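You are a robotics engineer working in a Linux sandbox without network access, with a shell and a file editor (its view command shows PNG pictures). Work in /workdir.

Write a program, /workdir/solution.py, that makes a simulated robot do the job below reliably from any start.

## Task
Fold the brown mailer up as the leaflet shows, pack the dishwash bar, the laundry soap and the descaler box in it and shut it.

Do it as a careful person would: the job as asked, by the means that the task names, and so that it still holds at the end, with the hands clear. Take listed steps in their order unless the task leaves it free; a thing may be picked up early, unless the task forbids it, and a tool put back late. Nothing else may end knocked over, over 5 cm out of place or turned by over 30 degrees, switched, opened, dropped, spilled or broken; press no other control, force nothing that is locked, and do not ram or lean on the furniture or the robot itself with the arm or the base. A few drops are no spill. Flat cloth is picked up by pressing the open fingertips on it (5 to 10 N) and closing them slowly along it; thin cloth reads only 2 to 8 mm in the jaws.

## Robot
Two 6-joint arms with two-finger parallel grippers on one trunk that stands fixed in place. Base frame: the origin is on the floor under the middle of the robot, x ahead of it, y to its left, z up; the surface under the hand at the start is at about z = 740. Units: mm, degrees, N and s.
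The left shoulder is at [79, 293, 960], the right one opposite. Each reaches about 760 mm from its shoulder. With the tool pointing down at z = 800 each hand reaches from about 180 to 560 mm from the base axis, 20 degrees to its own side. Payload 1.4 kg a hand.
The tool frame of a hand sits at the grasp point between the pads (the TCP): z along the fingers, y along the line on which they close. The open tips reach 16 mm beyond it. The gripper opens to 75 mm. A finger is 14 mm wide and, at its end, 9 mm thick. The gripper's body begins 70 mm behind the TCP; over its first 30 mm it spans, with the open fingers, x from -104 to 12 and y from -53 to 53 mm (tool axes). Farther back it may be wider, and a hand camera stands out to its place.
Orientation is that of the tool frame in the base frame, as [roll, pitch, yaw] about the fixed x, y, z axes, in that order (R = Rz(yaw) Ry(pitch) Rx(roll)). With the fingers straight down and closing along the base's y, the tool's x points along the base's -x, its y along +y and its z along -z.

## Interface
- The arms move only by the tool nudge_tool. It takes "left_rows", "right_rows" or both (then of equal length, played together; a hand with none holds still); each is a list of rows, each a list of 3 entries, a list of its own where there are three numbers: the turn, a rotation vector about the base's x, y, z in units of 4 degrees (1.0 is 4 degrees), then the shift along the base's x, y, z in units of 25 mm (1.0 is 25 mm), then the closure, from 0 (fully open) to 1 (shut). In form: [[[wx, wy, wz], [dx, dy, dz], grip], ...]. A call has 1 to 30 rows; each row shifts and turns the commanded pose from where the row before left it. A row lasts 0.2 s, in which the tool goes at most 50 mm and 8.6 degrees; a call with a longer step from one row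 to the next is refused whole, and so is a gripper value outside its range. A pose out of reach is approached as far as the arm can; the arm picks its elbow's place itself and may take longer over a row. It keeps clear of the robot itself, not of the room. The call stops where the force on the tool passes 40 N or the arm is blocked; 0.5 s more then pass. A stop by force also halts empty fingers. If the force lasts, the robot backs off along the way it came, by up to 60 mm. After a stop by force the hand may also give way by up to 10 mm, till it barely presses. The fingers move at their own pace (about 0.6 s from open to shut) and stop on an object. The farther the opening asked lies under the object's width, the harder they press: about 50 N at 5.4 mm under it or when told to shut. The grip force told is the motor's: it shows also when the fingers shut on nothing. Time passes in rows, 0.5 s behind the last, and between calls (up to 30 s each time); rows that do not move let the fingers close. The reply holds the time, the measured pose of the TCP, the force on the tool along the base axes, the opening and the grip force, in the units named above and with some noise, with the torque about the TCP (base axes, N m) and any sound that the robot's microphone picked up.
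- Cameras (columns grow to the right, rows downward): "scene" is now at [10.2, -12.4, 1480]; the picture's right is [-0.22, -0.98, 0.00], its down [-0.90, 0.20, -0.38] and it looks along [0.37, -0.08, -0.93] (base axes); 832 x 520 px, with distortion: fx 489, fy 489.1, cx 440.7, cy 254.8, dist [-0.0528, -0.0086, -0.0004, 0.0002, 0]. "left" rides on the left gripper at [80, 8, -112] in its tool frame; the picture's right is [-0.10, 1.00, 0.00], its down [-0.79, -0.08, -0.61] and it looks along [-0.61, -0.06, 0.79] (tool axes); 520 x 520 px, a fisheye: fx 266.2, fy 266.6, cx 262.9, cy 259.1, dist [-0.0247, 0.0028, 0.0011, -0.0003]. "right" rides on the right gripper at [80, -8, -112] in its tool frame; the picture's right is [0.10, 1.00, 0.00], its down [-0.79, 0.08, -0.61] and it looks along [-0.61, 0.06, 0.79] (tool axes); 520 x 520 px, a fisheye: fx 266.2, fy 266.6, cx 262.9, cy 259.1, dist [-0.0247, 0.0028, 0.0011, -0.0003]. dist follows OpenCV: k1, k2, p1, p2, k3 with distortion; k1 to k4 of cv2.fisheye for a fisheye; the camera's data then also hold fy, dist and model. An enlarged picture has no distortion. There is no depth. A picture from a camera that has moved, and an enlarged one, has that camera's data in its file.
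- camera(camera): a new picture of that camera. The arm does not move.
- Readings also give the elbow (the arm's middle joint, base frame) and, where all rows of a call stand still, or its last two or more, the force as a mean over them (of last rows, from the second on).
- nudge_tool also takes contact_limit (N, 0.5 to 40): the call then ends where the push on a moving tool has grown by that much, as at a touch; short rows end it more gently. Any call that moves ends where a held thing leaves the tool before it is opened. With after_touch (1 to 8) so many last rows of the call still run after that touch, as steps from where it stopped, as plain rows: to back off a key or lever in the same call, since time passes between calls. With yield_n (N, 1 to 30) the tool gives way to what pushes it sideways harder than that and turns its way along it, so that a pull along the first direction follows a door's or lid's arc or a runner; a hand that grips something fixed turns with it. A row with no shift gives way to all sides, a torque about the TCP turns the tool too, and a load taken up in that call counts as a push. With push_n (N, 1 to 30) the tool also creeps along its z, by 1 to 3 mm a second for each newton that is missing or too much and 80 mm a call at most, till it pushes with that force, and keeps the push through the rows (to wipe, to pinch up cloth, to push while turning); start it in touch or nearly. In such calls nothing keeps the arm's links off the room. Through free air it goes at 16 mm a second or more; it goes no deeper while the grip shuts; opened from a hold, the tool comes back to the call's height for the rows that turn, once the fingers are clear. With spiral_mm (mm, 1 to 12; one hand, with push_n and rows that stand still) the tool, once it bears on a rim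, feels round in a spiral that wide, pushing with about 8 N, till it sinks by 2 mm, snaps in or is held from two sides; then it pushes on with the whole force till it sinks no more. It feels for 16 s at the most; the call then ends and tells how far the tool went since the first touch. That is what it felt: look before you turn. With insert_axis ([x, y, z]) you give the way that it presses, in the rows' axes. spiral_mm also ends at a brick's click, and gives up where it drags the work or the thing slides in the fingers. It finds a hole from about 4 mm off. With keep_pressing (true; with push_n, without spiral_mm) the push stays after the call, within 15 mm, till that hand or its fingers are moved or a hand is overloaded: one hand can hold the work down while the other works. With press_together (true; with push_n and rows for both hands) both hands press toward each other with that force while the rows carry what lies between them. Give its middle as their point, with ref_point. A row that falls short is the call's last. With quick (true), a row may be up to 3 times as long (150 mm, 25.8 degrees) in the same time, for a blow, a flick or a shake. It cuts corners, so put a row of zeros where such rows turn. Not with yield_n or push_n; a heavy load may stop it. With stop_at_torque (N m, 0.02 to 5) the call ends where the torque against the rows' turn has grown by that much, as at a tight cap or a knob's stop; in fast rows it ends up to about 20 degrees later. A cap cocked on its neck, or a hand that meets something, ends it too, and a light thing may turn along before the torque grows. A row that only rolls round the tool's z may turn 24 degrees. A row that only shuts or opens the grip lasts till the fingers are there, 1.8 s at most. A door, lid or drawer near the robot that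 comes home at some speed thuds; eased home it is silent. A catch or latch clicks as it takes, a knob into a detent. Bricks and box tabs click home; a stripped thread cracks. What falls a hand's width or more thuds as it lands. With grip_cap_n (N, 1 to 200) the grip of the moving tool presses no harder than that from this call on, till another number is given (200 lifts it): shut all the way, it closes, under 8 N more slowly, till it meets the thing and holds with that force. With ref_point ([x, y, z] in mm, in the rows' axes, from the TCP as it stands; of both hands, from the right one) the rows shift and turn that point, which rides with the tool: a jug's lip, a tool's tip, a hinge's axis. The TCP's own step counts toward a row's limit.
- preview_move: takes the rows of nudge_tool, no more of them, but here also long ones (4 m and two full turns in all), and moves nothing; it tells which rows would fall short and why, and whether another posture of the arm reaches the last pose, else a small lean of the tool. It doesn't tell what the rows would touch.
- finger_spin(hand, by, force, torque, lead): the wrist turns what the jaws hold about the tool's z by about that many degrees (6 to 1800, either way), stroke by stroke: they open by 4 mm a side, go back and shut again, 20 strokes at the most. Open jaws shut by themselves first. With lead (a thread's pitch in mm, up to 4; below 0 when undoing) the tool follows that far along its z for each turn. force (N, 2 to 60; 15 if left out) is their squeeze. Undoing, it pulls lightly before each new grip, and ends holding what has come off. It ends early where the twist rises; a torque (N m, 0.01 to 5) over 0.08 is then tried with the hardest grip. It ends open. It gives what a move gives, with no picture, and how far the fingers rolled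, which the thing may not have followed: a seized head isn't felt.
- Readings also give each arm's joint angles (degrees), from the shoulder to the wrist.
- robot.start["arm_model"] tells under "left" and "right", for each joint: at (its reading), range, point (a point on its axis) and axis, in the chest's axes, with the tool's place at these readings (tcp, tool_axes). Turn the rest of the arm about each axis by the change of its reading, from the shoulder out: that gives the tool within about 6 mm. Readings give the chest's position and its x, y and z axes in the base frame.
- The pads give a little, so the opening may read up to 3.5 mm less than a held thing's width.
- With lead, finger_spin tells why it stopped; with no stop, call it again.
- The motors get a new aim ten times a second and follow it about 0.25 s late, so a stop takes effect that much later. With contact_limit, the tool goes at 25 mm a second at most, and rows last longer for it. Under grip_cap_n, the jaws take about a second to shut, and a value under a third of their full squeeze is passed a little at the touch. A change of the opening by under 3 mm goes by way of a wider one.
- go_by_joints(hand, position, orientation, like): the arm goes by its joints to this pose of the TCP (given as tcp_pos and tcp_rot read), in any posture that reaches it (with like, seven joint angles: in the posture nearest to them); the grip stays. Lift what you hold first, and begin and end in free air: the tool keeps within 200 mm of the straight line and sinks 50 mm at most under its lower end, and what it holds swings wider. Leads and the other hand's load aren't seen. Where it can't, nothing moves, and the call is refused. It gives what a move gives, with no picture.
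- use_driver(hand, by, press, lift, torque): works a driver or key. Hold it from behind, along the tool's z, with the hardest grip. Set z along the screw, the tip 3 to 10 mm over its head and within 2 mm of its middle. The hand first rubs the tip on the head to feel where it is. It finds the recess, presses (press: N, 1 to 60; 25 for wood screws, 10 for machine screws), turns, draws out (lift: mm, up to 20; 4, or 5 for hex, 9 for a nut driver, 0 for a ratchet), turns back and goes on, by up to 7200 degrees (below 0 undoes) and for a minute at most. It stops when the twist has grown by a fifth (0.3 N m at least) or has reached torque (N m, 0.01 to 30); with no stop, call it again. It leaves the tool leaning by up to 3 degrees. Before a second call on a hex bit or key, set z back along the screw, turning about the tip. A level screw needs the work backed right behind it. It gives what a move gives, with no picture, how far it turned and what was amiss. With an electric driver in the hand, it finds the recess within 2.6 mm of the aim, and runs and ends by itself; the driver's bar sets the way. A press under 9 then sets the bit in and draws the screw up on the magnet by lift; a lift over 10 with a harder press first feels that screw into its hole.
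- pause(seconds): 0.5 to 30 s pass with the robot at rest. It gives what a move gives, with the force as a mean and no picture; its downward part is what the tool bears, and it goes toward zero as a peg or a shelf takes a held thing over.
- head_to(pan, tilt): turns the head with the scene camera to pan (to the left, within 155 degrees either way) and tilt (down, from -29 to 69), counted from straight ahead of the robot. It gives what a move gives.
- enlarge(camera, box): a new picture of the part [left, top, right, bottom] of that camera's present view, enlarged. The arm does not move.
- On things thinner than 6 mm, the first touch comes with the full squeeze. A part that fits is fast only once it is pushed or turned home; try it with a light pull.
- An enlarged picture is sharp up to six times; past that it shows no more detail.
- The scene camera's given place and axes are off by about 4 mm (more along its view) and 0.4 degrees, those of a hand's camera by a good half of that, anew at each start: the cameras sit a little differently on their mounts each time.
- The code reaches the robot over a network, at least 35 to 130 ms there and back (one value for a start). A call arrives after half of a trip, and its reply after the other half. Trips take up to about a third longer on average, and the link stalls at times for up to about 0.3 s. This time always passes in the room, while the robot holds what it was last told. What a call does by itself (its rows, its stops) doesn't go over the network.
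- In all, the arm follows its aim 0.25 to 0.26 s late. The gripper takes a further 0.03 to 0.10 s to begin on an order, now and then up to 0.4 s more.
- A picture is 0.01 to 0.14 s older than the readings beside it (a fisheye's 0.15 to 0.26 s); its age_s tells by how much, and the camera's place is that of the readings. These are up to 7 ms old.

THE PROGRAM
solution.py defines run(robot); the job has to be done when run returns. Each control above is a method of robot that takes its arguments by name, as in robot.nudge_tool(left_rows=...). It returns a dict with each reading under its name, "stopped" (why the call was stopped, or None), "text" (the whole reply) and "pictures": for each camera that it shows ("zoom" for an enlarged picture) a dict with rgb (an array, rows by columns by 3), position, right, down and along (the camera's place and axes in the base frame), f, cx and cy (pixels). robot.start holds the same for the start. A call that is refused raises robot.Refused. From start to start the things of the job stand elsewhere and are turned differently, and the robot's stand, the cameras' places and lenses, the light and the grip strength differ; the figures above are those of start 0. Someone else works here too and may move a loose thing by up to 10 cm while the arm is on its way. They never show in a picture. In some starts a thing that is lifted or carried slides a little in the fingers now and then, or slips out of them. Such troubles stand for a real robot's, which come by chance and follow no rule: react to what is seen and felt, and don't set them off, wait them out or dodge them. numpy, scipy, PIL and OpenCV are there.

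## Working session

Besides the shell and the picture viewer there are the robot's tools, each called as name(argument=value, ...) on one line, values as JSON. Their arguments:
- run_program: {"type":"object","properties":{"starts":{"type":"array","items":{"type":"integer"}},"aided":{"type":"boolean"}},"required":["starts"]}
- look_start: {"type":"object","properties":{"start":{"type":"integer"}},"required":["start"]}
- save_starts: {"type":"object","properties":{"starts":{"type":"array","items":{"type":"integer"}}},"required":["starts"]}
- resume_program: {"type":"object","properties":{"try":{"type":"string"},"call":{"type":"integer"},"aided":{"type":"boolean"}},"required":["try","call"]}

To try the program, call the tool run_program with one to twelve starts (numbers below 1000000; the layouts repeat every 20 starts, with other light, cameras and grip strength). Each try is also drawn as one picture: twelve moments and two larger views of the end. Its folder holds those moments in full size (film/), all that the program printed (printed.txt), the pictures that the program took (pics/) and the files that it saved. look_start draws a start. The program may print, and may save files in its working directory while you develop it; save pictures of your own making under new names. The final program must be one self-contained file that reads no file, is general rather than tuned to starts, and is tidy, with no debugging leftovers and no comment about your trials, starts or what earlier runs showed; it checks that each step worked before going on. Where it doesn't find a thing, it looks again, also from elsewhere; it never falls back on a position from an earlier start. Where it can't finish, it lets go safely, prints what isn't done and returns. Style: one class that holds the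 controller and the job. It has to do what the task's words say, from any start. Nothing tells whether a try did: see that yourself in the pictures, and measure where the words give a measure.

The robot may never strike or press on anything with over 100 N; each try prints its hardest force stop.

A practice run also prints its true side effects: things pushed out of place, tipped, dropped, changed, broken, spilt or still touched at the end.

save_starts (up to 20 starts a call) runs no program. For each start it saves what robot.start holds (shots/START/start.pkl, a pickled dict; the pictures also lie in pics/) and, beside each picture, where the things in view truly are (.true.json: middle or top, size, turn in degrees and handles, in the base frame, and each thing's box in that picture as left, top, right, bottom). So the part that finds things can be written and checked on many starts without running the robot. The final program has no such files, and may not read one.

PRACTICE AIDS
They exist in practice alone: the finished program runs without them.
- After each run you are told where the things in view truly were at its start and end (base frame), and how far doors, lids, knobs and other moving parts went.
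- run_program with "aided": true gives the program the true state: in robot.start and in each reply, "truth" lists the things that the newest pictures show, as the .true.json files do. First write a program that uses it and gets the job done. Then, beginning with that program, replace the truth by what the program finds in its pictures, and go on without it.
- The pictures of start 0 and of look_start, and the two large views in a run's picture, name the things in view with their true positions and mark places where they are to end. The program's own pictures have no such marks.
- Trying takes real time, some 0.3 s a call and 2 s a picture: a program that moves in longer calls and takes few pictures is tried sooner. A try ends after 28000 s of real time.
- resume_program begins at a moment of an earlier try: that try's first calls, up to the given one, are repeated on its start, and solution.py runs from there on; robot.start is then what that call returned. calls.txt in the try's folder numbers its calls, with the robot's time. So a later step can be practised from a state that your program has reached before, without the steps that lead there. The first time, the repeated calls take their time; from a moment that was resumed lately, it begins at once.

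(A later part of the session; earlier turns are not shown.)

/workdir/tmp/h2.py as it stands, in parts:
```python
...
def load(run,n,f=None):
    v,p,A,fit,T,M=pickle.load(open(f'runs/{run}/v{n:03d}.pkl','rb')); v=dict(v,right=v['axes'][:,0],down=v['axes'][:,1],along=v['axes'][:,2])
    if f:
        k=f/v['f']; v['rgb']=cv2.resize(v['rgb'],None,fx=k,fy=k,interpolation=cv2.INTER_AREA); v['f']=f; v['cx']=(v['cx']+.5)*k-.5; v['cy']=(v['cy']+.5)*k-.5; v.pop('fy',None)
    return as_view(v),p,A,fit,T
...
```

```bash
cd /workdir && sed -n 1,330p src/c_job.py
```

```text
    # Getting ready

    def park(self, *hands):
        """Takes hands up and out to their own sides, clear of the scene camera's view."""
        poses = {}
        for hand in hands:
            if self.aim[hand][1][2] < 900:
                self.rise(hand, 150)
            rest = (np.diag([-1.0, 1, -1]), np.array([270.0, -SIDE[hand] * 480, 1000]))
            first, last = (self.inverse(hand, pose)[0] for pose in (self.aim[hand], rest))
            poses[hand] = []
            for share in (0.2, 0.45, 0.7, 1):
                axes, place = self.forward(hand, first + share * (last - first))[0]
                place[2] = max(place[2], min(self.aim[hand][1][2] + 150 * share, 960))
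                poses[hand].append((Rotation.from_matrix(axes).as_matrix(), place, self.grip[hand]))
        self.send(poses)

    def get_clear(self):
        """Takes the force off both hands at once, lets go of any card and backs out of the work."""
        self.send({hand: [(*self.read_pose(hand), self.grip[hand])] for hand in HANDS}, step=25)
        for hand in HANDS:
            tips, axes = self.where(hand)
            width = self.reading[f"{hand}_gripper_width"]
            grip = max(0.0, 0.7 - width / 75) if 0.8 < width < 20 else self.grip[hand]
            if np.linalg.norm(tips) < 400:
                self.move({hand: [(tips, axes, grip)]})
                self.move({hand: [(tips - 60 * axes[:, 2], axes)]}, step=25)
        for hand in HANDS + HANDS[:1]:      # one arm may be in the other's way
            with suppress(RuntimeError):
                self.park(hand)

    def find_mailer(self):
        for pan, tilt in ((-8, 60), (-25, 56), (12, 56)):
            self.reading = self.robot.head_to(pan=pan, tilt=tilt)
            self.state[self.SLOT["mailer"]] = [330, -140, -90]
            if self.survey(span=240, twist=60):
                return
        raise RuntimeError("the flat mailer is not found")

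    def calibrate(self, hand):
        """Looks at the flat blank from several postures, which gives the arm's joint offsets."""
        s = SIDE[hand]
        measured = False
        for tips, spin, lean in (((50 * s, 110, 120), 0, 10), ((120 * s, 150, 80), 45 * s, 15),
                                 ((90 * s, 90, 90), -35 * s, 0)):
            square = turn(UP, -90 - self.state[20])
            tips = square @ tips
            while np.linalg.norm(self.from_shoulder(hand, tips)[:2]) > 590:
                tips -= 0.02 * self.from_shoulder(hand, tips) * [1, 1, 0]
            axes, (here, held) = self.leaning(hand, [tips], square @ attitude(spin, lean)), self.where(hand)
            self.go(hand, ((here + tips) / 2, turn_by(turn_vector(axes @ held.T) / 2) @ held, 0.0), (tips, axes))
            view = self.view_of(hand)
            if not measured and self.find_fingertips(hand, view):
                measured = True
                view = self.view_of(hand)
            if self.absorb(hand, view, 0.3) is None:
                self.look(hand, slack=40)
        self.park(hand)

    def get_ready(self):
        self.park(*HANDS)
        self.find_mailer()
        self.seek_products()
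        self.calibrate("right")
        self.calibrate("left")

    def stand_aside(self, hand, y=100, far=190, height=150):
        place = np.array([far * SIDE[hand], y, 150])
        self.travel(hand, place, self.leaning(hand, [place], attitude()), height=height)

    # Holding and sliding

    def hold_down(self, hand, place, axes, force=16.0, height=110, against=(0, 0)):
        """Pins the card to the table with the shut fingertips, leaning against a push that is to come."""
        spot = np.array([*place, 3.0])
        axes = self.leaning(hand, [spot, spot + height * UP], axes)
        self.travel(hand, spot + height * UP, axes, 1.0, height)
        self.look(hand)
        self.go(hand, (spot + 14 * UP, axes))
        spot[2] = self.touch_down(hand, spot, axes)
        if spot[2] > 14:
            raise RuntimeError("something is in the way of the hand that is to hold the mailer")
        self.go(hand, Way(spot, axes, force=0.9 * force * (0.27 * np.array([*against, 0]) - UP)), step=12)
        self.press(hand, force)

    def slide_blank(self):
        """Slides the flat blank under both hands' fingertips to where both reach its lid."""
        target = self.clear_of_tray(*CREASING_PLACE)
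        for _ in range(5):
            x, y, yaw = target - self.state[self.SLOT["mailer"]]
            if np.hypot(x, y) < 18 and abs(yaw) < 7:
                return
            x, y, yaw = np.array([x, y, yaw]) / max(1, np.hypot(x, y) / 90, abs(yaw) / 40)
            self.frame = {}
            shift = self.mailer_pose()[0].T @ [x, y, 0]
            square = turn(UP, -90 - self.state[20])
            spots = {hand: np.array([SIDE[hand] * 135, 98, 3.0]) for hand in HANDS}
            ways = {hand: [turn(UP, yaw * f) @ spot + shift * f**0.6 for f in np.linspace(0, 1, 5)]
                    for hand, spot in spots.items()}
            axes = {hand: self.leaning(hand, way + [way[0] + 70 * UP, way[-1] + 70 * UP], square @ attitude())
                    for hand, way in ways.items()}
            for hand in HANDS:
                self.travel(hand, spots[hand] + 70 * UP, axes[hand], 1.0, 70)
            self.look("right")
            self.go_both({hand: [(spots[hand] + 12 * UP, axes[hand])] for hand in HANDS})
            extra = {hand: (self.touch_down(hand, spots[hand], axes[hand]) - 3) * UP for hand in HANDS}
            drag = {hand: ways[hand][-1] - spots[hand] for hand in HANDS}
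            force = {hand: 5 * drag[hand] / max(15, np.linalg.norm(drag[hand])) - 11 * UP for hand in HANDS}
            for part in (slice(0, 4), slice(4, 5), slice(4, 5)):
                self.move({hand: [Way(p + extra[hand], axes[hand], force=force[hand]) for p in ways[hand][part]]
                           for hand in HANDS}, step=12); self.note('slide', *HANDS)
                for hand in HANDS:
                    extra[hand] += np.clip(ways[hand][part][-1] - self.where(hand)[0], -12, 12) * [0.7, 0.7, 0]
            ends = {hand: self.where(hand)[0] for hand in HANDS}
            self.move({hand: [(ends[hand] + z * UP, axes[hand]) for z in (0, 10, 70)] for hand in HANDS}, step=25)
            across = ends["right"] - ends["left"]
            yaw = np.degrees(np.arctan2(across[1], across[0]))
            middle = (ends["right"] + ends["left"]) / 2 - turn(UP, yaw) @ [0, 98, 0]
            self.state[self.SLOT["mailer"]] += [*(self.mailer_pose()[0] @ middle)[:2], yaw]
            self.look("right", slack=15)

    def clear_of_tray(self, x, yaw, room=0.0):
        """A place at this x, as near the middle and this yaw as may be, that leaves the blank room on its left."""
        rim = np.vstack([polygon for polygon, _, _ in RIMS.values()]) - [room, 0, 0]
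        for y, turned in [(y, yaw) for y in range(-80, -215, -5)] + [(-215, yaw - less) for less in range(0, 24, 2)]:
            placed = rim @ turn(UP, turned).T + [x, y, 0]
            if all(np.hypot(*(placed - place)[:, :2].T).min() > 82 for place, _ in self.products.values()):
                break
        return x, y, turned

    # Folding

    def lift_edge(self, hand, name, at, length, axes, force):
        """Lifts a flap's free edge to some 30 degrees with the outer pad of the open gripper.

        A lying flap is bent up by friction alone, a little at a time: what stays of each bend
        lets the pad get a deeper hold. The force is what the crease takes at the edge.
        """
        root, out, up = hinge(name, at, self.angles)
        edge = root + length * out
        level = self.leaning(hand, [edge - 30 * out + 70 * UP, edge - 65 * out + 30 * UP], axes, np.cross(UP, out))
        bends, misses, caught = 0, 0, False
        while misses < 7:
            if not caught:
                tool = turn(np.cross(UP, out), (1.5, 0, 3)[misses % 3]) @ level
                squeeze = -out * (1.6 * force + 7 + 0.5 * misses)
                self.travel(hand, pad_way(edge + 7 * out + 50 * UP, tool, -out, 75).tips, tool, 0.0, 80)
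                self.look(hand, loose={name: 5})
                edge = root + length * out - 1.5 * UP
                beside = pad_way(edge + 7 * out, tool, -out, 75).tips
                self.go(hand, (beside + 8 * UP, tool))
                edge[2] += self.touch_down(hand, beside, tool) - beside[2]
            path = [pad_way(edge + 7 * out + UP, tool, -out, 75)] if caught else []
            self.go(hand, *path, *(pad_way(edge, tool, -out, 75, squeeze - press * UP) for press in (4, 4, 3)), step=10); self.note('lift sq',hand)
            angles = np.array([0.2, 0.6, 1]) * (21 if bends == 0 else 27)
            points = [edge + length * (swing(out, up, angle)[0] - out) for angle in angles]
            path = [pad_way(point, tool, -out, 75, squeeze) for point in points]
            self.go(hand, *path, step=25); self.note('lift',hand)
            caught = self.lag(hand) @ out > 0.4 * (self.aimed(hand) - path[-1].tips) @ -out
            bends, misses = bends + caught, misses + (not caught)
            if bends > 2:
                return tool
            away = [*(edge + 7 * out)[:2], points[-1][2]] if caught else points[-1] + 30 * UP
            self.go(hand, pad_way(away, tool, -out, 75), step=20)
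        raise RuntimeError(f"the {name} could not be lifted")

    def get_behind(self, hand, name, at, length, axes):
        """Lowers the outer pad behind a flap that stands at a slant; gives the tool's axes."""
        root, out, up = hinge(name, at, self.angles)

        def beside(tool):
            edge = root + length * swing(out, up, self.angles[name])[0]
            return pad_way(edge + 10 * out - min(18, edge[2] - 6) * UP, tool, -out, 75).tips

        tool = self.leaning(hand, [beside(axes), beside(axes) + 60 * UP], axes, np.cross(UP, out))
        self.travel(hand, beside(tool) + 60 * UP, tool, 0.0, 75)
        self.look(hand, loose={name: 8})
        self.go(hand, (beside(tool), tool))
        return tool

    def press_over(self, hand, name, at, length, tool, force, first, last, hold):
        """Pushes a raised flap on with the outer pad, which at first reaches hold mm below its edge."""
        root, out, up = hinge(name, at, self.angles)
        end, hold = root - length * out, min(hold, length * heading(first)[1] - 4)
        leant = self.leaning(hand, [end, end + 70 * UP], turn(np.cross(UP, out), 20) @ tool)

        def way(angle):
            direction, onward = swing(out, up, angle)
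            below_edge = np.interp(angle, [first, 75], [hold, 11]) * (UP if angle < 90 else direction)
            point = root + direction * length - below_edge
            point[2] += np.interp(angle, [100, 178], [0, 3])
            share = np.interp(angle, [45, 80], [0, 1])
            axes = turn_by(turn_vector(leant @ tool.T) * np.interp(angle, [45, 120], [0, 1])) @ tool
            opening = np.interp(angle, [35, 75, 135, 165], [75, 42, 34, 22])
            return pad_way(point, axes, -out, opening, force * (share * onward - (1 - share) * 2 * out))

        self.go(hand, *map(way, np.linspace(first, last, 2 + (last - first) // 13)), step=12); self.note(name, *HANDS)

    def let_flap_go(self, hand, name, at):
        root, out, _ = hinge(name, at, self.angles)
        tips, axes = self.where(hand)
        clear = root + 30 * out + 85 * UP
        self.go(hand, (tips + 5 * out + 20 * UP, axes), (clear, self.leaning(hand, [clear], axes)), step=25)
        self.rise(hand, 85)

    def crease_wing(self, hand):
        """Presses a wing over flat, from where it springs back to about square."""
        s, name = SIDE[hand], f"{hand} wing"
        self.slide_blank()
        self.stand_aside(hand)
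        self.hold_down(OTHER[hand], (-52 * s, 180), attitude(0, 10, 90 - 90 * s), against=(s, 0))
        if self.angles.get(name, 0.0) < 25:
            tool, first = self.lift_edge(hand, name, 205, 53, attitude(), 3), 58
        else:
            tool, first = self.get_behind(hand, name, 205, 53, attitude()), int(self.angles[name])
        self.press_over(hand, name, 205, 53, tool, 3, first, 170, 8)
        self.press(hand, 6)
        self.let_flap_go(hand, name, 205)
        self.angles[name] = 90.0

    def take_wing(self, at=(158, 9), lean=2.5):
        """Grasps the right wing, so far along and over the lid; gives the tips' place and the tool's axes."""
        def grasp():
            axes, origin = panel_frames(self.angles)["lid"]
            return origin + axes @ [98, *at]

        axes = self.leaning("right", [grasp(), grasp() + 70 * UP], attitude(0, lean, 270), np.array([0, 1, 0]))
        self.travel("right", grasp() + 70 * UP, axes, 0.2, grasp()[2] + 70)
        self.look("right")
        return self.grasp("right", grasp(), axes, "wing"), axes

    def leave_wing(self, slack):
        self.go("right", (*self.where("right"), 0.6))
        self.rise("right", 170)
        self.look("right", slack=slack, loose={"back": 8, "lid": 10, "left back ear": 8, "right back ear": 8})

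    def raise_back_wall(self):
        """Draws the lid forward by its right wing, so that the back wall folds up under it."""
        self.stand_aside("right")
        self.hold_down("left", (25, 15), attitude(-180, 30, 0), force=20, height=90, against=(0, 1))
        angle = self.angles.get("back", 0.0)
        slope = angle + self.angles.get("lid", 0.0)
        tips, axes = self.take_wing((154, 6), 13 - slope)
        root, out, up = hinge("back", 98, {})
        lever = tips - root - 63 * swing(out, up, angle)[0]

        def way(angle, y=0.0, z=0.0):
            rotation = turn([1, 0, 0], np.interp(angle, [0, 30, 110, 150], [0, 12, 15, 34]) - slope)
            hold = root + 63 * swing(out, up, angle)[0] + rotation @ lever
            return Way(hold, rotation @ axes, None, np.array([0, y, z]))

        def crease():
            tips, held = self.where("right")
            return tips - held @ axes.T @ lever - root

        share, tries = 1.0, 0
        while angle < 108:
            aim = min(angle + 17, 122)
            pull = [np.interp(aim, [0, 30, 60, 100, 125], part) for part in ([0, -4, -8, -10, -6], [6, 6, 4, 0, -8])]
            self.go("right", way(aim, *share * np.array(pull)), step=15)
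            before, angle = angle, np.degrees(np.arctan2(crease()[2], crease()[1]))
            share = min(share + 0.15, 1.6) if angle < before + 8 else max(share - 0.1, 1.0)
            tries += 1
            if tries > 14:
                raise RuntimeError("the back wall does not fold")
        self.go("right", way(angle, -3, -13), step=15); self.note('z','right')
        self.go("left", ([-5, 0, 70], attitude(-180, 30, 0)), ([-100, -10, 160], attitude(-150, 30, 0))); self.note('z','right')
        self.go("right", way(124, -4, -12), way(133, -3, -11), step=15); self.note('z','right')
        self.press("right", 21, 6, np.array([0, -0.3, -1]))
        _, y, z = crease()
        angle = 180 - np.degrees(np.arcsin(np.clip(z / 63, 0.3, 1)))
        root[1] += y - 63 * heading(angle)[0]
        self.go("right", *map(way, np.linspace(angle, 86, 6), (-2, -2, -2, -1, 0, 0), (-6, -3, -1, 0, 0, 0)), step=15); self.note('rest %d'%angle,'right')
        self.angles.update({"back": 78.0, "lid": -78.0, "left back ear": -12.0, "right back ear": -12.0})
        self.leave_wing(8)

    def drag_to_work_place(self):
        """Drags the blank by its wing to where the hands have room at its front and sides."""
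        target = self.clear_of_tray(*WORK_PLACE, 5)
        for _ in range(3):
            x, y, yaw = target - self.state[self.SLOT["mailer"]]
            if abs(x) < 14 and abs(y) < 18 and abs(yaw) < 7:
                return
            tips, axes = self.take_wing()
            shift = self.mailer_pose()[0].T @ [x, y, 0]
            ends = [(turn(UP, yaw * f) @ tips + shift * f - 3 * UP, turn(UP, yaw * f) @ axes) for f in (0.33, 0.67, 1)]
            self.go("right", *ends, step=25)
            self.go("right", (2 * ends[-1][0] - self.where("right")[0] + 3 * UP, ends[-1][1]))
            self.state[self.SLOT["mailer"]], self.frame = target, {}; self.note('carry','right')
            self.leave_wing(12)

    def start_front_wall(self):
        """Pins the front wall and lifts the floor off the table, which leaves the wall at a slant."""
        self.drag_to_work_place()
        self.stand_aside("left", -70, 250)
        tips, axes = self.take_wing()
        self.hold_down("left", (-60, -86), attitude(-90, 10, 0), force=21, height=80)
        front, back = hinge("front", 98, {})[0], hinge("back", 98, {})[0]
        wall = hinge("lid", 98, self.angles)[0] - back

        def way(angle, pull=3):
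            floor, link, tool = (turn([1, 0, 0], share * angle) for share in (1, 0.85, 0.45))
            return Way(front + floor @ (back - front) + link @ wall + tool @ (tips - back - wall), tool @ axes,
                       None, pull * link @ wall / 63)

        self.go("right", *map(way, np.linspace(10, 70, 7)), step=20); self.note('floor', *HANDS)
        self.reading = self.robot.pause(seconds=5)
        self.go("right", way(52, 1), way(40, 1), step=20); self.note('floor', *HANDS)
        place, held = self.where("left")
        self.go("left", (place + [0, -5, 60], held), (place + [-90, -5, 80], held), step=25)
        self.go("right", way(20, 0), way(0, 0), step=20)
        self.angles["front"] = 35.0
        self.leave_wing(8); self.note('floor', 'right')

    def raise_front_wall(self):
        """Presses the slanting front wall over, nearly in line with the pin."""
        self.hold_down("right", (32, 18), attitude(42, 20, 178), force=17, height=140, against=(0, -1))
        tool = self.get_behind("left", "front", -65, 62.3, attitude(-90, 30, 0))
        self.press_over("left", "front", -65, 62.3, tool, 4.5, int(self.angles["front"]), 138, 18)
        self.press("left", 12, 1.6, np.array([0, 0.3, -1]))
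        low = self.where("left")[0][2] - 2.5
        for _ in range(8):
            self.go("left", (self.aimed("left") + [0, 0.6, -2], self.where("left", self.aim["left"])[1])); self.note('fp', 'left')
            if self.where("left")[0][2] < low or self.reading["left_contact_force"][2] > 22:
                break
        self.reading = self.robot.pause(seconds=5)
        self.let_flap_go("left", "front", -65)
        self.angles.update({"front": 87.0, "left front ear": -18.0, "right front ear": -18.0})

    def fold_ear(self, hand, end):
```

```bash
cd /workdir && ls runs/136_start5009/film runs/136_start5009/pics | head -80; cat src/e_main.py; sed -n 1,110p src/a_geom.py
```

```text
runs/136_start5009/film:
00_0s.png
01_7s.png
02_28s.png
03_39s.png
04_53s.png
05_72s.png
06_85s.png
07_98s.png
08_112s.png
09_128s.png
10_151s.png
11_165s.png

runs/136_start5009/pics:
000_left.json
000_left.png
000_right.json
000_right.png
000_scene.json
000_scene.png
003_scene.json
003_scene.png
005_scene.json
005_scene.png
007_right.json
007_right.png
008_zoom.json
008_zoom.png
009_right.json
009_right.png
011_right.json
011_right.png
014_right.json
014_right.png
019_left.json
019_left.png
020_zoom.json
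020_zoom.png
021_left.json
021_left.png
023_left.json
023_left.png
026_left.json
026_left.png
033_right.json
033_right.png
043_right.json
043_right.png
049_left.json
049_left.png
056_right.json
056_right.png
078_scene.json
078_scene.png
079_zoom.json
079_zoom.png
083_right.json
083_right.png
090_left.json
090_left.png
110_scene.json
110_scene.png
111_zoom.json
111_zoom.png
115_left.json
115_left.png
121_right.json
121_right.png

    # The job

    def steps(self):
        """The steps in their order: what each does, how, the crease angles it aims at, and the least that will do."""
        steps = [(f"crease the {hand} wing", partial(self.crease_wing, hand), {f"{hand} wing": 92}, 65)
                 for hand in HANDS[::-1]]
        steps += [("fold up the back wall", self.raise_back_wall, {"back": 78, "lid": -78}, 68),
                  ("start the front wall", self.start_front_wall, {"front": 27}, 17),
                  ("fold up the front wall", self.raise_front_wall, {"front": 88}, 80)]
        steps += [(f"fold in the {hand} {end} ear", partial(self.fold_ear, hand, end), {f"{hand} {end} ear": 92}, 84)
                  for hand in HANDS for end in ("front", "back")]
        for hand, stand, finish in (("right", self.stand_first_side, self.finish_first_side),
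                                    ("left", self.stand_second_side, self.finish_second_side)):
            steps += [(f"fold up the {hand} wall", stand, {f"{hand} outer": 42}, 28),
                      (f"roll and lock the {hand} wall", finish,
                       {f"{hand} outer": 90, f"{hand} top": 85, f"{hand} inner": 95}, None)]
        steps += [("pack the products", self.pack, {}, None),
                  ("raise the lid", self.raise_lid, {"lid": -5}, -20),
                  ("fold the tuck", self.bend_tuck, {"tuck": 68}, 55),
                  ("shut the lid", self.shut_lid, {"lid": 94, "tuck": 86}, 86)]
        return steps

    @staticmethod
    def outcomes(before, goal, trouble):
        """The crease angles that a step may have left; after trouble, its first crease may have moved alone."""
        ways = [{name: before[name] + share * (goal[name] - before[name]) for name in goal}
                for share in (0, 0.33, 0.67, 1) if goal]
        return ways + [{**before, **dict([*way.items()][:1])} for way in ways[1:3] if trouble and len(goal) > 1]

    def attempt(self, step, goal, least):
        """Does a step, and again if need be, until the first crease of its goal is seen at the least angle.

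        A step without such an angle has to get through its own checks.
        """
        for _ in range(4):
            before, trouble = {name: self.angles.get(name, 0.0) for name in goal}, None
            try:
                step()
            except (RuntimeError, self.robot.Refused) as error:
                trouble = error; self.note('! %s' % error, *HANDS)
                self.get_clear()
            if "tuck" in goal:
                self.inspect_lid()
            else:
                self.inspect(*self.outcomes(before, goal, trouble))
            if trouble is None if least is None else self.angles.get(next(iter(goal)), 0.0) >= least:
                return
        raise RuntimeError(trouble or "the card does not stay folded")

    def give_up(self):
        """Leaves nothing in the hands and takes them out of the work, as far as they can still move."""
        for action in ([self.put_back] if self.carried else []) + [self.get_clear]:
            try:
                action()
            except (RuntimeError, self.robot.Refused) as trouble:
                print(f"While letting go: {trouble}.")

    def do_job(self):
        left_to_do = self.steps()
        try:
            self.get_ready()
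            while left_to_do:
                self.attempt(*left_to_do[0][1:])
                del left_to_do[0]
        except (RuntimeError, self.robot.Refused) as trouble:
            print(f"Stopped because {trouble}. Not done: {', '.join(step[0] for step in left_to_do)}.")
            self.give_up()
        else:
            print("The mailer is folded, packed and shut.")
"""Folds a roll-end mailer, packs three products in it and shuts it.

Lengths are in mm and angles in degrees. The mailer's frame has its origin on the table under
the middle of the floor panel, x to the right, y toward the lid and z up.
"""
import re
from collections import namedtuple
from contextlib import suppress
from functools import partial

import cv2
import numpy as np
from scipy.ndimage import map_coordinates
from scipy.optimize import least_squares
from scipy.spatial.transform import Rotation

HANDS = ("left", "right")
SIDE = {"left": -1, "right": 1}
OTHER = {"left": "right", "right": "left"}
TABLE_Z = 740.0
CREASING_PLACE = (315.0, -58.0)              # x and yaw of the blank while its wings and back wall are folded
WORK_PLACE = (368.0, -98.0)                  # x and yaw at which the hands reach the front wall and the sides
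PACKING_PLACE = (352.0, -88.0, -112.0)       # x, y and yaw of the box while it is packed and shut
TIP = np.array([0.0, 0.0, 16.0])             # end of the fingers in the tool frame
TIP_CORNER = np.array([6.5, 0.0, 14.0])      # the corner of it that the hand's camera sees
JOINTS = [0, 1, 3, 4, 5, 6]                  # the entries of a joint reading that move
STIFFNESS = np.array([340, 400, 400, 14, 14, 13.0])   # of the joints, N m / rad
UP = np.array([0.0, 0.0, 1.0])
SLOTS = (56, -64)                            # how far right and left a product is lowered into the box
BOX_BERTH = (254.0, 170.0)                   # the box, with the room that an open finger needs round its walls
FINGER_ROOM = 13.0                           # the gap that a finger needs between two products

# A product's size, the colour channel that rules its pack, and by how much that exceeds red, green and blue.
Pack = namedtuple("Pack", "length width thickness channel ratios")
PRODUCTS = {"dishwash bar": Pack(75, 48, 17, 1, (1.2, 1, 1.55)),
            "laundry soap": Pack(80, 45, 16, 2, (1.75, 1.15, 1)),
            "descaler box": Pack(70, 50, 16, 0, (1, 1.9, 1.9))}

# A point on a hand's way. Without a grip the fingers keep theirs; the force is what the tips exert.
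Way = namedtuple("Way", "tips axes grip force", defaults=(None, None))


def turn(axis, degrees):
    """Rotation matrix about an axis."""
    x, y, z = np.asarray(axis, float) / np.linalg.norm(axis)
    k = np.array([[0, -z, y], [z, 0, -x], [-y, x, 0]])
    a = np.radians(degrees)
    return np.eye(3) + np.sin(a) * k + (1 - np.cos(a)) * k @ k


def turn_vector(matrix):
    """Rotation vector of a matrix, in degrees."""
    return Rotation.from_matrix(matrix).as_rotvec(degrees=True)


def angle_between(a, b):
    """How far two sets of axes are turned from each other."""
    return np.linalg.norm(turn_vector(a @ b.T))


def turn_by(vector):
    return Rotation.from_rotvec(vector, degrees=True).as_matrix()


def heading(degrees):
    a = np.radians(degrees)
    return np.array([np.cos(a), np.sin(a), 0.0])


def attitude(spin=0.0, lean=0.0, toward=90.0):
    """Tool axes: fingers down, the camera toward -y turned by spin, the tips leading by lean."""
    return turn(heading(toward - 90), lean) @ turn(UP, spin + 90) @ np.diag([-1.0, 1, -1])


def pad_way(point, axes, facing, opening, force=None):
    """The Way that puts the tip of the pad that faces a direction at a point."""
    across = axes[:, 1] * np.sign(axes[:, 1] @ facing)
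    return Way(point + across * opening / 2, axes, 1 - opening / 75, force)


def swing(out, up, degrees):
    """The direction of a flap that is folded so far from out toward up, and that of its motion."""
    cos, sin, _ = heading(degrees)
    return cos * out + sin * up, cos * up - sin * out


def blank_panels():
    """The die cut: name -> (parent, point on the crease, outward direction, outline)."""
    corner = [(70 + 22 * np.cos(a), 292.5 + 22 * np.sin(a)) for a in np.linspace(0, np.pi / 2, 5)]
    panels = {
        "floor": (None, None, None, [(-108.2, -66.5), (108.2, -66.5), (108.2, 66.5), (-108.2, 66.5)]),
        "front": ("floor", (0, -66.5), (0, -1),
                  [(-105, -66.5), (-105, -128.8), (-11, -128.8), (-7.8, -121), (0, -117.8),
                   (7.8, -121), (11, -128.8), (105, -128.8), (105, -66.5)]),
        "back": ("floor", (0, 66.5), (0, 1), [(-105, 66.5), (105, 66.5), (105, 129.5), (-105, 129.5)]),
        "lid": ("back", (0, 129.5), (0, 1), [(-97, 129.5), (97, 129.5), (97, 258.5), (-97, 258.5)]),
        "tuck": ("lid", (0, 258.5), (0, 1),
                 [(92, 258.5)] + corner + [(-x, y) for x, y in corner[::-1]] + [(-92, 258.5)]),
    }
    ear = [(105, 69.5), (163, 69.5), (167, 73), (167, 110.5), (142, 123.5), (105, 127)]
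    wing = [(97, 250), (150, 232), (150, 185), (141, 169), (132, 156), (123, 145), (115, 138),
            (107, 133.5), (97, 131)]
    inner = [(177.8, 63.5), (238.5, 60.5), (238.5, 48), (241.5, 47), (241.5, 22), (238.5, 21)]
    for hand, s in SIDE.items():
        for name, parent, crease, outline in (
                ("back ear", "back", 105, ear),
                ("front ear", "front", 105, [(x, -y) for x, y in ear]),
                ("wing", "lid", 97, wing),
                ("outer", "floor", 108.2, [(108.2, -67.5), (171.3, -67.5), (171.3, 67.5), (108.2, 67.5)]),
                ("top", f"{hand} outer", 171.3, [(171.3, -63.5), (177.8, -63.5), (177.8, 63.5), (171.3, 63.5)]),
```

```bash
cd /workdir && python3 -c "
from PIL import Image
a=[Image.open('runs/136_start5009/film/%s.png'%n) for n in ('10_151s','11_165s')]
print(a[0].size)
w,h=a[0].size
im=Image.new('RGB',(w*2,h)); [im.paste(x,(i*w,0)) for i,x in enumerate(a)]; im.save('tmp/v.png')
"; sed -n 85,119p runs/136_start5009/calls.txt; python3 -c "
import json
for n in ('115_left','121_right'):
    print(json.load(open('runs/136_start5009/pics/%s.json'%n)))
"; ls runs/136_start5009; sed -n 330,579p src/c_job.py
```

```text
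(640, 400)
85 121.2 s nudge_tool
86 124.6 s nudge_tool
87 126.2 s nudge_tool
88 127.8 s nudge_tool
89 128.8 s nudge_tool
90 130.2 s nudge_tool
91 134.3 s nudge_tool
92 134.4 s camera
93 134.5 s enlarge
94 137.1 s nudge_tool
95 141.9 s nudge_tool
96 142.0 s camera
97 143.4 s nudge_tool
98 144.4 s nudge_tool
99 146.0 s nudge_tool
100 147.6 s nudge_tool
101 148.9 s nudge_tool
102 149.0 s camera
103 150.5 s nudge_tool
104 151.3 s nudge_tool
105 152.6 s nudge_tool
106 153.3 s nudge_tool
107 154.2 s nudge_tool
108 155.0 s nudge_tool
109 155.8 s nudge_tool
110 156.6 s nudge_tool
111 157.5 s nudge_tool
112 158.3 s nudge_tool
113 159.1 s nudge_tool
114 160.3 s nudge_tool
115 161.1 s nudge_tool
116 162.4 s nudge_tool
117 163.2 s nudge_tool
118 164.0 s nudge_tool
119 164.9 s nudge_tool
{'position': [417.4, -154.8, 943.2], 'right': [0.283, -0.8189, 0.4994], 'down': [-0.836, 0.0447, 0.547], 'along': [-0.4702, -0.5722, -0.6719], 'f': 266.2, 'cx': 262.9, 'cy': 259.1, 'fy': 266.6, 'dist': [-0.0247, 0.0028, 0.0011, -0.0003], 'model': 'fisheye', 'age_s': 0.221}
{'position': [459.5, -298.1, 945.9], 'right': [-0.4404, 0.8975, -0.0213], 'down': [0.7069, 0.3613, 0.608], 'along': [0.5534, 0.2527, -0.7937], 'f': 266.2, 'cx': 262.9, 'cy': 259.1, 'fy': 266.6, 'dist': [-0.0247, 0.0028, 0.0011, -0.0003], 'model': 'fisheye', 'age_s': 0.235}
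calls.txt
film
film.png
pics
printed.txt
solution.py
    def fold_ear(self, hand, end):
        """Pushes an ear of a standing wall far round, from where it springs back to about square."""
        name, s = f"{hand} {end} ear", SIDE[hand]
        sense = 1 if end == "back" else -1
        spins = -s * np.array([28, 58, 58, 62] if end == "back" else [55, 28, 0, -20])
        self.drag_to_work_place()
        self.stand_aside(hand, 0, 230)
        self.hold_down(OTHER[hand], (-55 * s, -32), attitude(0, 20, 90 - 80 * s), force=18, height=140)
        lean = np.eye(3)

        def way(angle, gap, force=0, height=None):
            raised = (force > 0) * np.interp(angle, [-10, 20, 100, 150], [0, 1, 1, 0]) * max(0, 86 - self.angles[end])
            root, out, up = hinge(name, 95 * sense, {end: self.angles[end] + raised})
            direction, onward = swing(out, up, angle)
            axes = lean @ attitude(np.interp(angle, [0, 45, 90, 152], spins), 7 + 7 * sense, 90 + 35 * s)
            behind = gap + max(0, -20 * axes[:, 2] @ onward)
            tips = root + np.interp(angle, [50, 90], [46, 42]) * direction - behind * onward
            return Way(np.array([*tips[:2], height or tips[2]]), axes, 1.0, force * onward)

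        first, gap = min(self.angles.get(name, 0), 40) - 5, 24 if end == "back" else 37
        lean = self.lean_for(hand, [way(first, gap + 5, 0, 100), way(first, gap + 5), way(90, 9), way(165, 9)])
        self.travel(hand, *way(first, gap, 0, 100)[:3], 100)
        self.look(hand, loose={end: 8, name: 8})
        self.go(hand, way(first, gap), way(first, 15, 1.5), step=25)
        self.follow(hand, [way(angle, 9, 1.5) for angle in np.linspace(first, 155, 13)[1:]], 2); self.note(name, hand)
        self.reading = self.robot.pause(seconds=8)
        self.go(hand, way(135, 9), way(105, 9), step=25)
        self.rise(hand, 100)
        self.angles[name] = 90.0; self.note(name,hand)

    def grasp(self, hand, tips, axes, what):
        """Lowers the open fingers over card and shuts them; gives the place of their tips."""
        self.go(hand, (tips, axes))
        self.go(hand, (tips, axes, 1.0)); self.note('grasp', hand)
        if self.reading[f"{hand}_gripper_width"] < 0.8:
            raise RuntimeError(f"the {what} is not in the jaws")
        return self.where(hand)[0]

    def wedge_way(self, hand, angle, force=1.0, radius=None):
        """The shut fingers under a side flap that stands at this angle."""
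        root, out, up = hinge(f"{hand} outer", -15, {})
        direction, onward = swing(out, up, angle)
        tips = root + (radius or np.interp(angle, [5, 45], [122, 112])) * direction - 4 * onward
        axes = attitude(-33 * SIDE[hand], np.interp(angle, [20, 60], [35, 25]), 90 + 90 * SIDE[hand])
        return Way(tips, axes, 1.0, force * onward)

    def leave_flap(self, hand):
        way = partial(self.wedge_way, hand)
        self.go(hand, way(60, 0), way(40, 0), way(25, 0), way(20, 0, 160), step=25)
        self.rise(hand, 130)
        self.angles.update({f"{hand} outer": 40.0, f"{hand} top": 5.0, f"{hand} inner": 2.0})

    def stand_first_side(self):
        """Tips the mailer by its front wall, to get a finger under the right flap, and bends that up."""
        self.drag_to_work_place()
        self.travel("right", *self.wedge_way("right", 25, 0, 170)[:3])
        front, back = hinge("front", -60, {})[0], hinge("back", -60, {})[0]
        tips, axes = self.hold_front_wall(-60)
        slant = self.angles["front"]
        tilt, upright = turn([1, 0, 0], -15), turn([1, 0, 0], slant - 93)
        self.go("left", (back + tilt @ (tips - back), tilt @ axes), step=20); self.note('tilt', 'left')
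        self.go("right", self.wedge_way("right", 4, 0, 152), self.wedge_way("right", 5), step=25); self.note('under', 'right')
        self.go_both({"left": [(tips, axes), Way(tips, axes, None, -5 * UP)],
                      "right": [self.wedge_way("right", angle) for angle in (11, 22)]}, step=20); self.note('set', *HANDS)
        self.go("right", *(self.wedge_way("right", angle) for angle in (35, 50, 65, 80, 88)), step=25); self.note('up', *HANDS)
        self.go("left", Way(front + upright @ (tips - front), upright @ axes, None, -8 * UP), step=15); self.note('upright', *HANDS)
        self.reading = self.robot.pause(seconds=4)
        self.go("left", (tips + 0.6 * (front + upright @ (tips - front) - tips), turn([1, 0, 0], slant - 87) @ axes))
        self.leave_flap("right")
        self.let_go("left"); self.note('rel', 'right')
        self.angles["front"] = 85.0

    def take_box(self):
        """Grasps the finished right wall; gives the tips' place and the tool's axes."""
        place, axes = np.array([105, -20, 32.0]), attitude(0, 10)
        self.travel("right", place + 60 * UP, axes, 0.5, 90)
        self.look("right")
        return self.grasp("right", place, axes, "right wall"), axes

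    def carry_box(self, tips, axes, target, tilt=0.0):
        """Drags the box by its right wall to a place, its left side raised by tilt; gives the hold's new place."""
        x, y, yaw = np.array(target) - self.state[self.SLOT["mailer"]]
        shift, foot, raised = self.mailer_pose()[0].T @ [x, y, 0], np.array([110, 0, 0]), turn([0, 1, 0], tilt)
        ways = [(turn(UP, yaw * f) @ (foot + raised @ (tips - foot)) + shift * f, turn(UP, yaw * f) @ raised @ axes)
                for f in (0, 0.33, 0.67, 1)]
        self.go("right", *ways, step=25)
        missed = (self.where("right")[0] - ways[-1][0]) * [1, 1, 0]
        self.state[self.SLOT["mailer"]] = np.array(target) + self.mailer_pose()[0] @ missed
        self.frame = {}
        return foot + raised.T @ (self.where("right")[0] - foot)

    def stand_second_side(self):
        """Tips the box by its right wall, to get a finger under the left flap, and bends that up."""
        self.stand_aside("left", 0, 300)
        tips, axes = self.take_box()
        tips = self.carry_box(tips, axes, (WORK_PLACE[0], max(self.state[19], -180), WORK_PLACE[1]), 9); self.note('carried', 'right')
        self.travel("left", *self.wedge_way("left", 14, 0, 160)[:3])
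        self.go("left", self.wedge_way("left", 18), step=25); self.note('under', 'left')
        self.go_both({"right": [(tips, axes), Way(tips, axes, None, -8 * UP)],
                      "left": [self.wedge_way("left", angle) for angle in (24, 30)]}, step=20); self.note('set', *HANDS)
        self.go("left", *(self.wedge_way("left", angle) for angle in (45, 60, 75, 88)), step=25); self.note('up', *HANDS)
        self.reading = self.robot.pause(seconds=3)
        self.leave_flap("left")
        self.let_go("right")

    def hold_wall(self, hand, end):
        """Grasps an ear of a wall and holds it just over the floor, which keeps that wall upright."""
        name, sense = f"{hand} {end} ear", 1 if end == "back" else -1

        def place(angle):
            root, out, up = hinge(name, 102 * sense, {**self.angles, end: angle})
            return root + 40 * swing(out, up, self.angles[name])[0]

        axes = attitude(0, 10)
        ways = [(place(75), axes), (place(75) + 60 * UP, axes), (place(92) - 6 * UP, turn([sense, 0, 0], 20) @ axes)]
        axes = self.lean_for(hand, ways, np.array([0, 1, 0])) @ axes
        self.travel(hand, place(75) + 60 * UP, axes, 0.4, 100)
        self.look(hand, loose={end: 8, name: 8})
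        slant = self.angles[end]
        tips = self.grasp(hand, place(slant), axes, name) - place(slant)

        def way(angle, force):
            return Way(tips + place(min(angle, 92)), turn([sense, 0, 0], angle - slant) @ axes, None, -force * UP)

        self.go(hand, way((slant + 92) / 2, 4), way(96, 10), way(96, 15), step=15); self.note('held', hand)
        lowest = self.where(hand)[0][2]
        for force in (9, 6, 4, 2, 0):
            self.go(hand, way(90, force)); self.note('eased', hand)
            if self.where(hand)[0][2] > lowest + 2.5:
                break
        self.angles[end] = 89.0

    def let_go(self, hand, grip=0.5, height=100):
        self.go(hand, self.where(hand))
        self.go(hand, (*self.where(hand), grip))
        self.rise(hand, height)

    def over_side(self, hand, point, lean, opening, force=None):
        """The Way for the inner finger's pad at a point, given outward and up from the foot of a side wall."""
        root, out, up = hinge(f"{hand} outer", -22, {})
        axes = turn(np.cross(UP, out), lean) @ attitude(0, np.interp(point[0], [20, 100], [12, 0]))
        return pad_way(root + point @ np.array([out, up]), axes, out, opening, force and force @ np.array([out, up]))

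    def roll_side(self, hand):
        """Pushes the side flap up and on over the ears with the back of the inner finger."""
        way = partial(self.over_side, hand)
        self.travel(hand, *way((130, 130), 15, 75)[:3], 130)
        self.look(hand, slack=8, loose={f"{hand} outer": 8})
        self.go(hand, way((126, 50), 15, 75))
        path = [way(116 * heading(angle)[:2] + (7, 0), 15, 75, (-2, 0)) for angle in range(30, 91, 15)]
        for angle in range(105, 166, 15):
            direction, onward = heading(angle)[:2], heading(angle + 90)[:2]
            point = (-4, 63) + 48 * direction - 5 * onward
            path.append(way(point, 15, float(np.clip(16 - point[0], 12, 75)), tuple(3 * onward)))
        self.go(hand, *path, step=20); self.note('b165', hand)

    def gather_side(self, hand):
        """Pushes a side flap that has sprung back, curled from a first roll, upright with the outer finger."""
        way = partial(self.over_side, hand)
        self.travel(hand, *way((0, 130), 28, 75)[:3], 130)
        self.look(hand, slack=8)
        self.go(hand, way((0, 74), 30, 75), way((-25, 78), 28, 70, (-2, 0)), way((-50, 76), 22, 62, (-2, 0)), step=15); self.note('gathered', hand)

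    def close_side(self, hand):
        """Brings a side flap over the ears and pinches it. Clicks count from when it was last seen open."""
        if self.angles[f"{hand} outer"] < 70:
            self.clicks = 0
        if self.angles[f"{hand} inner"] > 35:
            self.gather_side(hand)
        else:
            self.roll_side(hand)
        self.pinch_side(hand)

    def pinch_side(self, hand):
        """Draws the inner wall down between the jaws, and pinches its foot over the slots."""
        way = partial(self.over_side, hand)
        self.go(hand, way((-42, 68), 20, 58, (0, -3)), step=12); self.note('w', hand)
        for inward, height, lean, force in ((38, 66, 20, 3), (28, 62, 20, 5), (24, 55, 15, 6),
                                            (21, 46, 8, 6), (22, 30, 0, 3), (26, 14, 0, 0)):
            self.go(hand, way((-inward, height), lean, inward + 2, (-5, -force)), step=10); self.note('w%d' % height, hand)
        self.go(hand, way((-8, 14), 0, 10, (-2, 0))._replace(grip=1.0)); self.note('pinch', hand)
        if not 6 < self.reading[f"{hand}_gripper_width"] < 18:
            raise RuntimeError(f"the {hand} wall does not close")

    def lock_side(self, hand):
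        """Wrings the top of the pinched wall inward: that drags the inner wall down until its tabs click.

        Tabs that have barely caught spring out again, so they count as fast once a further wringing is silent.
        """
        inward = np.array([0, -SIDE[hand], 0])
        tips, axes = self.where(hand)[0] * [1, 1, 0] + 53 * UP, attitude()
        corner = tips + [4.5 * SIDE[hand], 0, 13]

        def way(lean, grip, force=None):
            return Way(corner + turn(inward, lean) @ (tips - corner), turn(inward, lean) @ axes, grip, force)

        loose = 0.95 - self.reading[f"{hand}_gripper_width"] / 75
        self.go(hand, (*self.where(hand), loose), way(0, loose - 0.02), step=25); self.note('up', hand)
        for run_up in (0, 10, 10, 0, 0):
            clicks = self.clicks
            first = 0 if clicks else -run_up
            self.go(hand, way(first, None))
            self.go(hand, way(first, 1.0)); self.note('shut', hand)
            self.go(hand, *(way(lean, 1.0, -8 * UP) for lean in range(first + 6, 27, 6)), step=9); self.note('wrung', hand)
            self.go(hand, self.where(hand), (*self.where(hand), 0.72), way(8, 0.75))
            if self.clicks == clicks > 0:
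                break
        return self.clicks > 0

    def finish_side(self, hand):
        """Locks a pinched wall, and pinches it anew if its tabs do not click."""
        for _ in range(3):
            if self.lock_side(hand):
                self.rise(hand, 100)
                return
            self.go(hand, self.over_side(hand, (-42, 68), 20, 58), step=15)
            self.pinch_side(hand)
        raise RuntimeError(f"the tabs of the {hand} wall do not click")

    def check_side(self, hand):
        """Makes sure that a wall whose tabs have clicked stays up on its own."""
        locked = {f"{hand} {name}": angle for name, angle in (
            ("outer", 90.0), ("top", 83.0), ("inner", 97.0), ("front ear", 90.0), ("back ear", 90.0))}
        self.angles.update(locked)
        self.inspect({f"{hand} outer": 51.0, f"{hand} top": 54.0, f"{hand} inner": 62.0})
        if self.angles[f"{hand} outer"] < 70:
            raise RuntimeError(f"the {hand} wall has sprung open")
        self.settle(locked)

    def settle(self, angles):
        """Notes creases that can no longer move."""
        self.angles.update(angles)
        self.settled.update(angles)

    def finish_first_side(self):
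        self.hold_wall("left", "back")
        self.close_side("right")
        self.finish_side("right")
        self.let_go("left")
        self.check_side("right")
        self.settle({"back": 87.0})

    def finish_second_side(self):
        tips, axes = self.take_box()
        self.go("right", Way(self.carry_box(tips, axes, PACKING_PLACE), axes, None, -8 * UP)); self.note('carried', 'right')
        self.close_side("left")
        self.let_go("right")
        self.stand_aside("right", 0, 230)
        self.finish_side("left")
        self.check_side("left")
```

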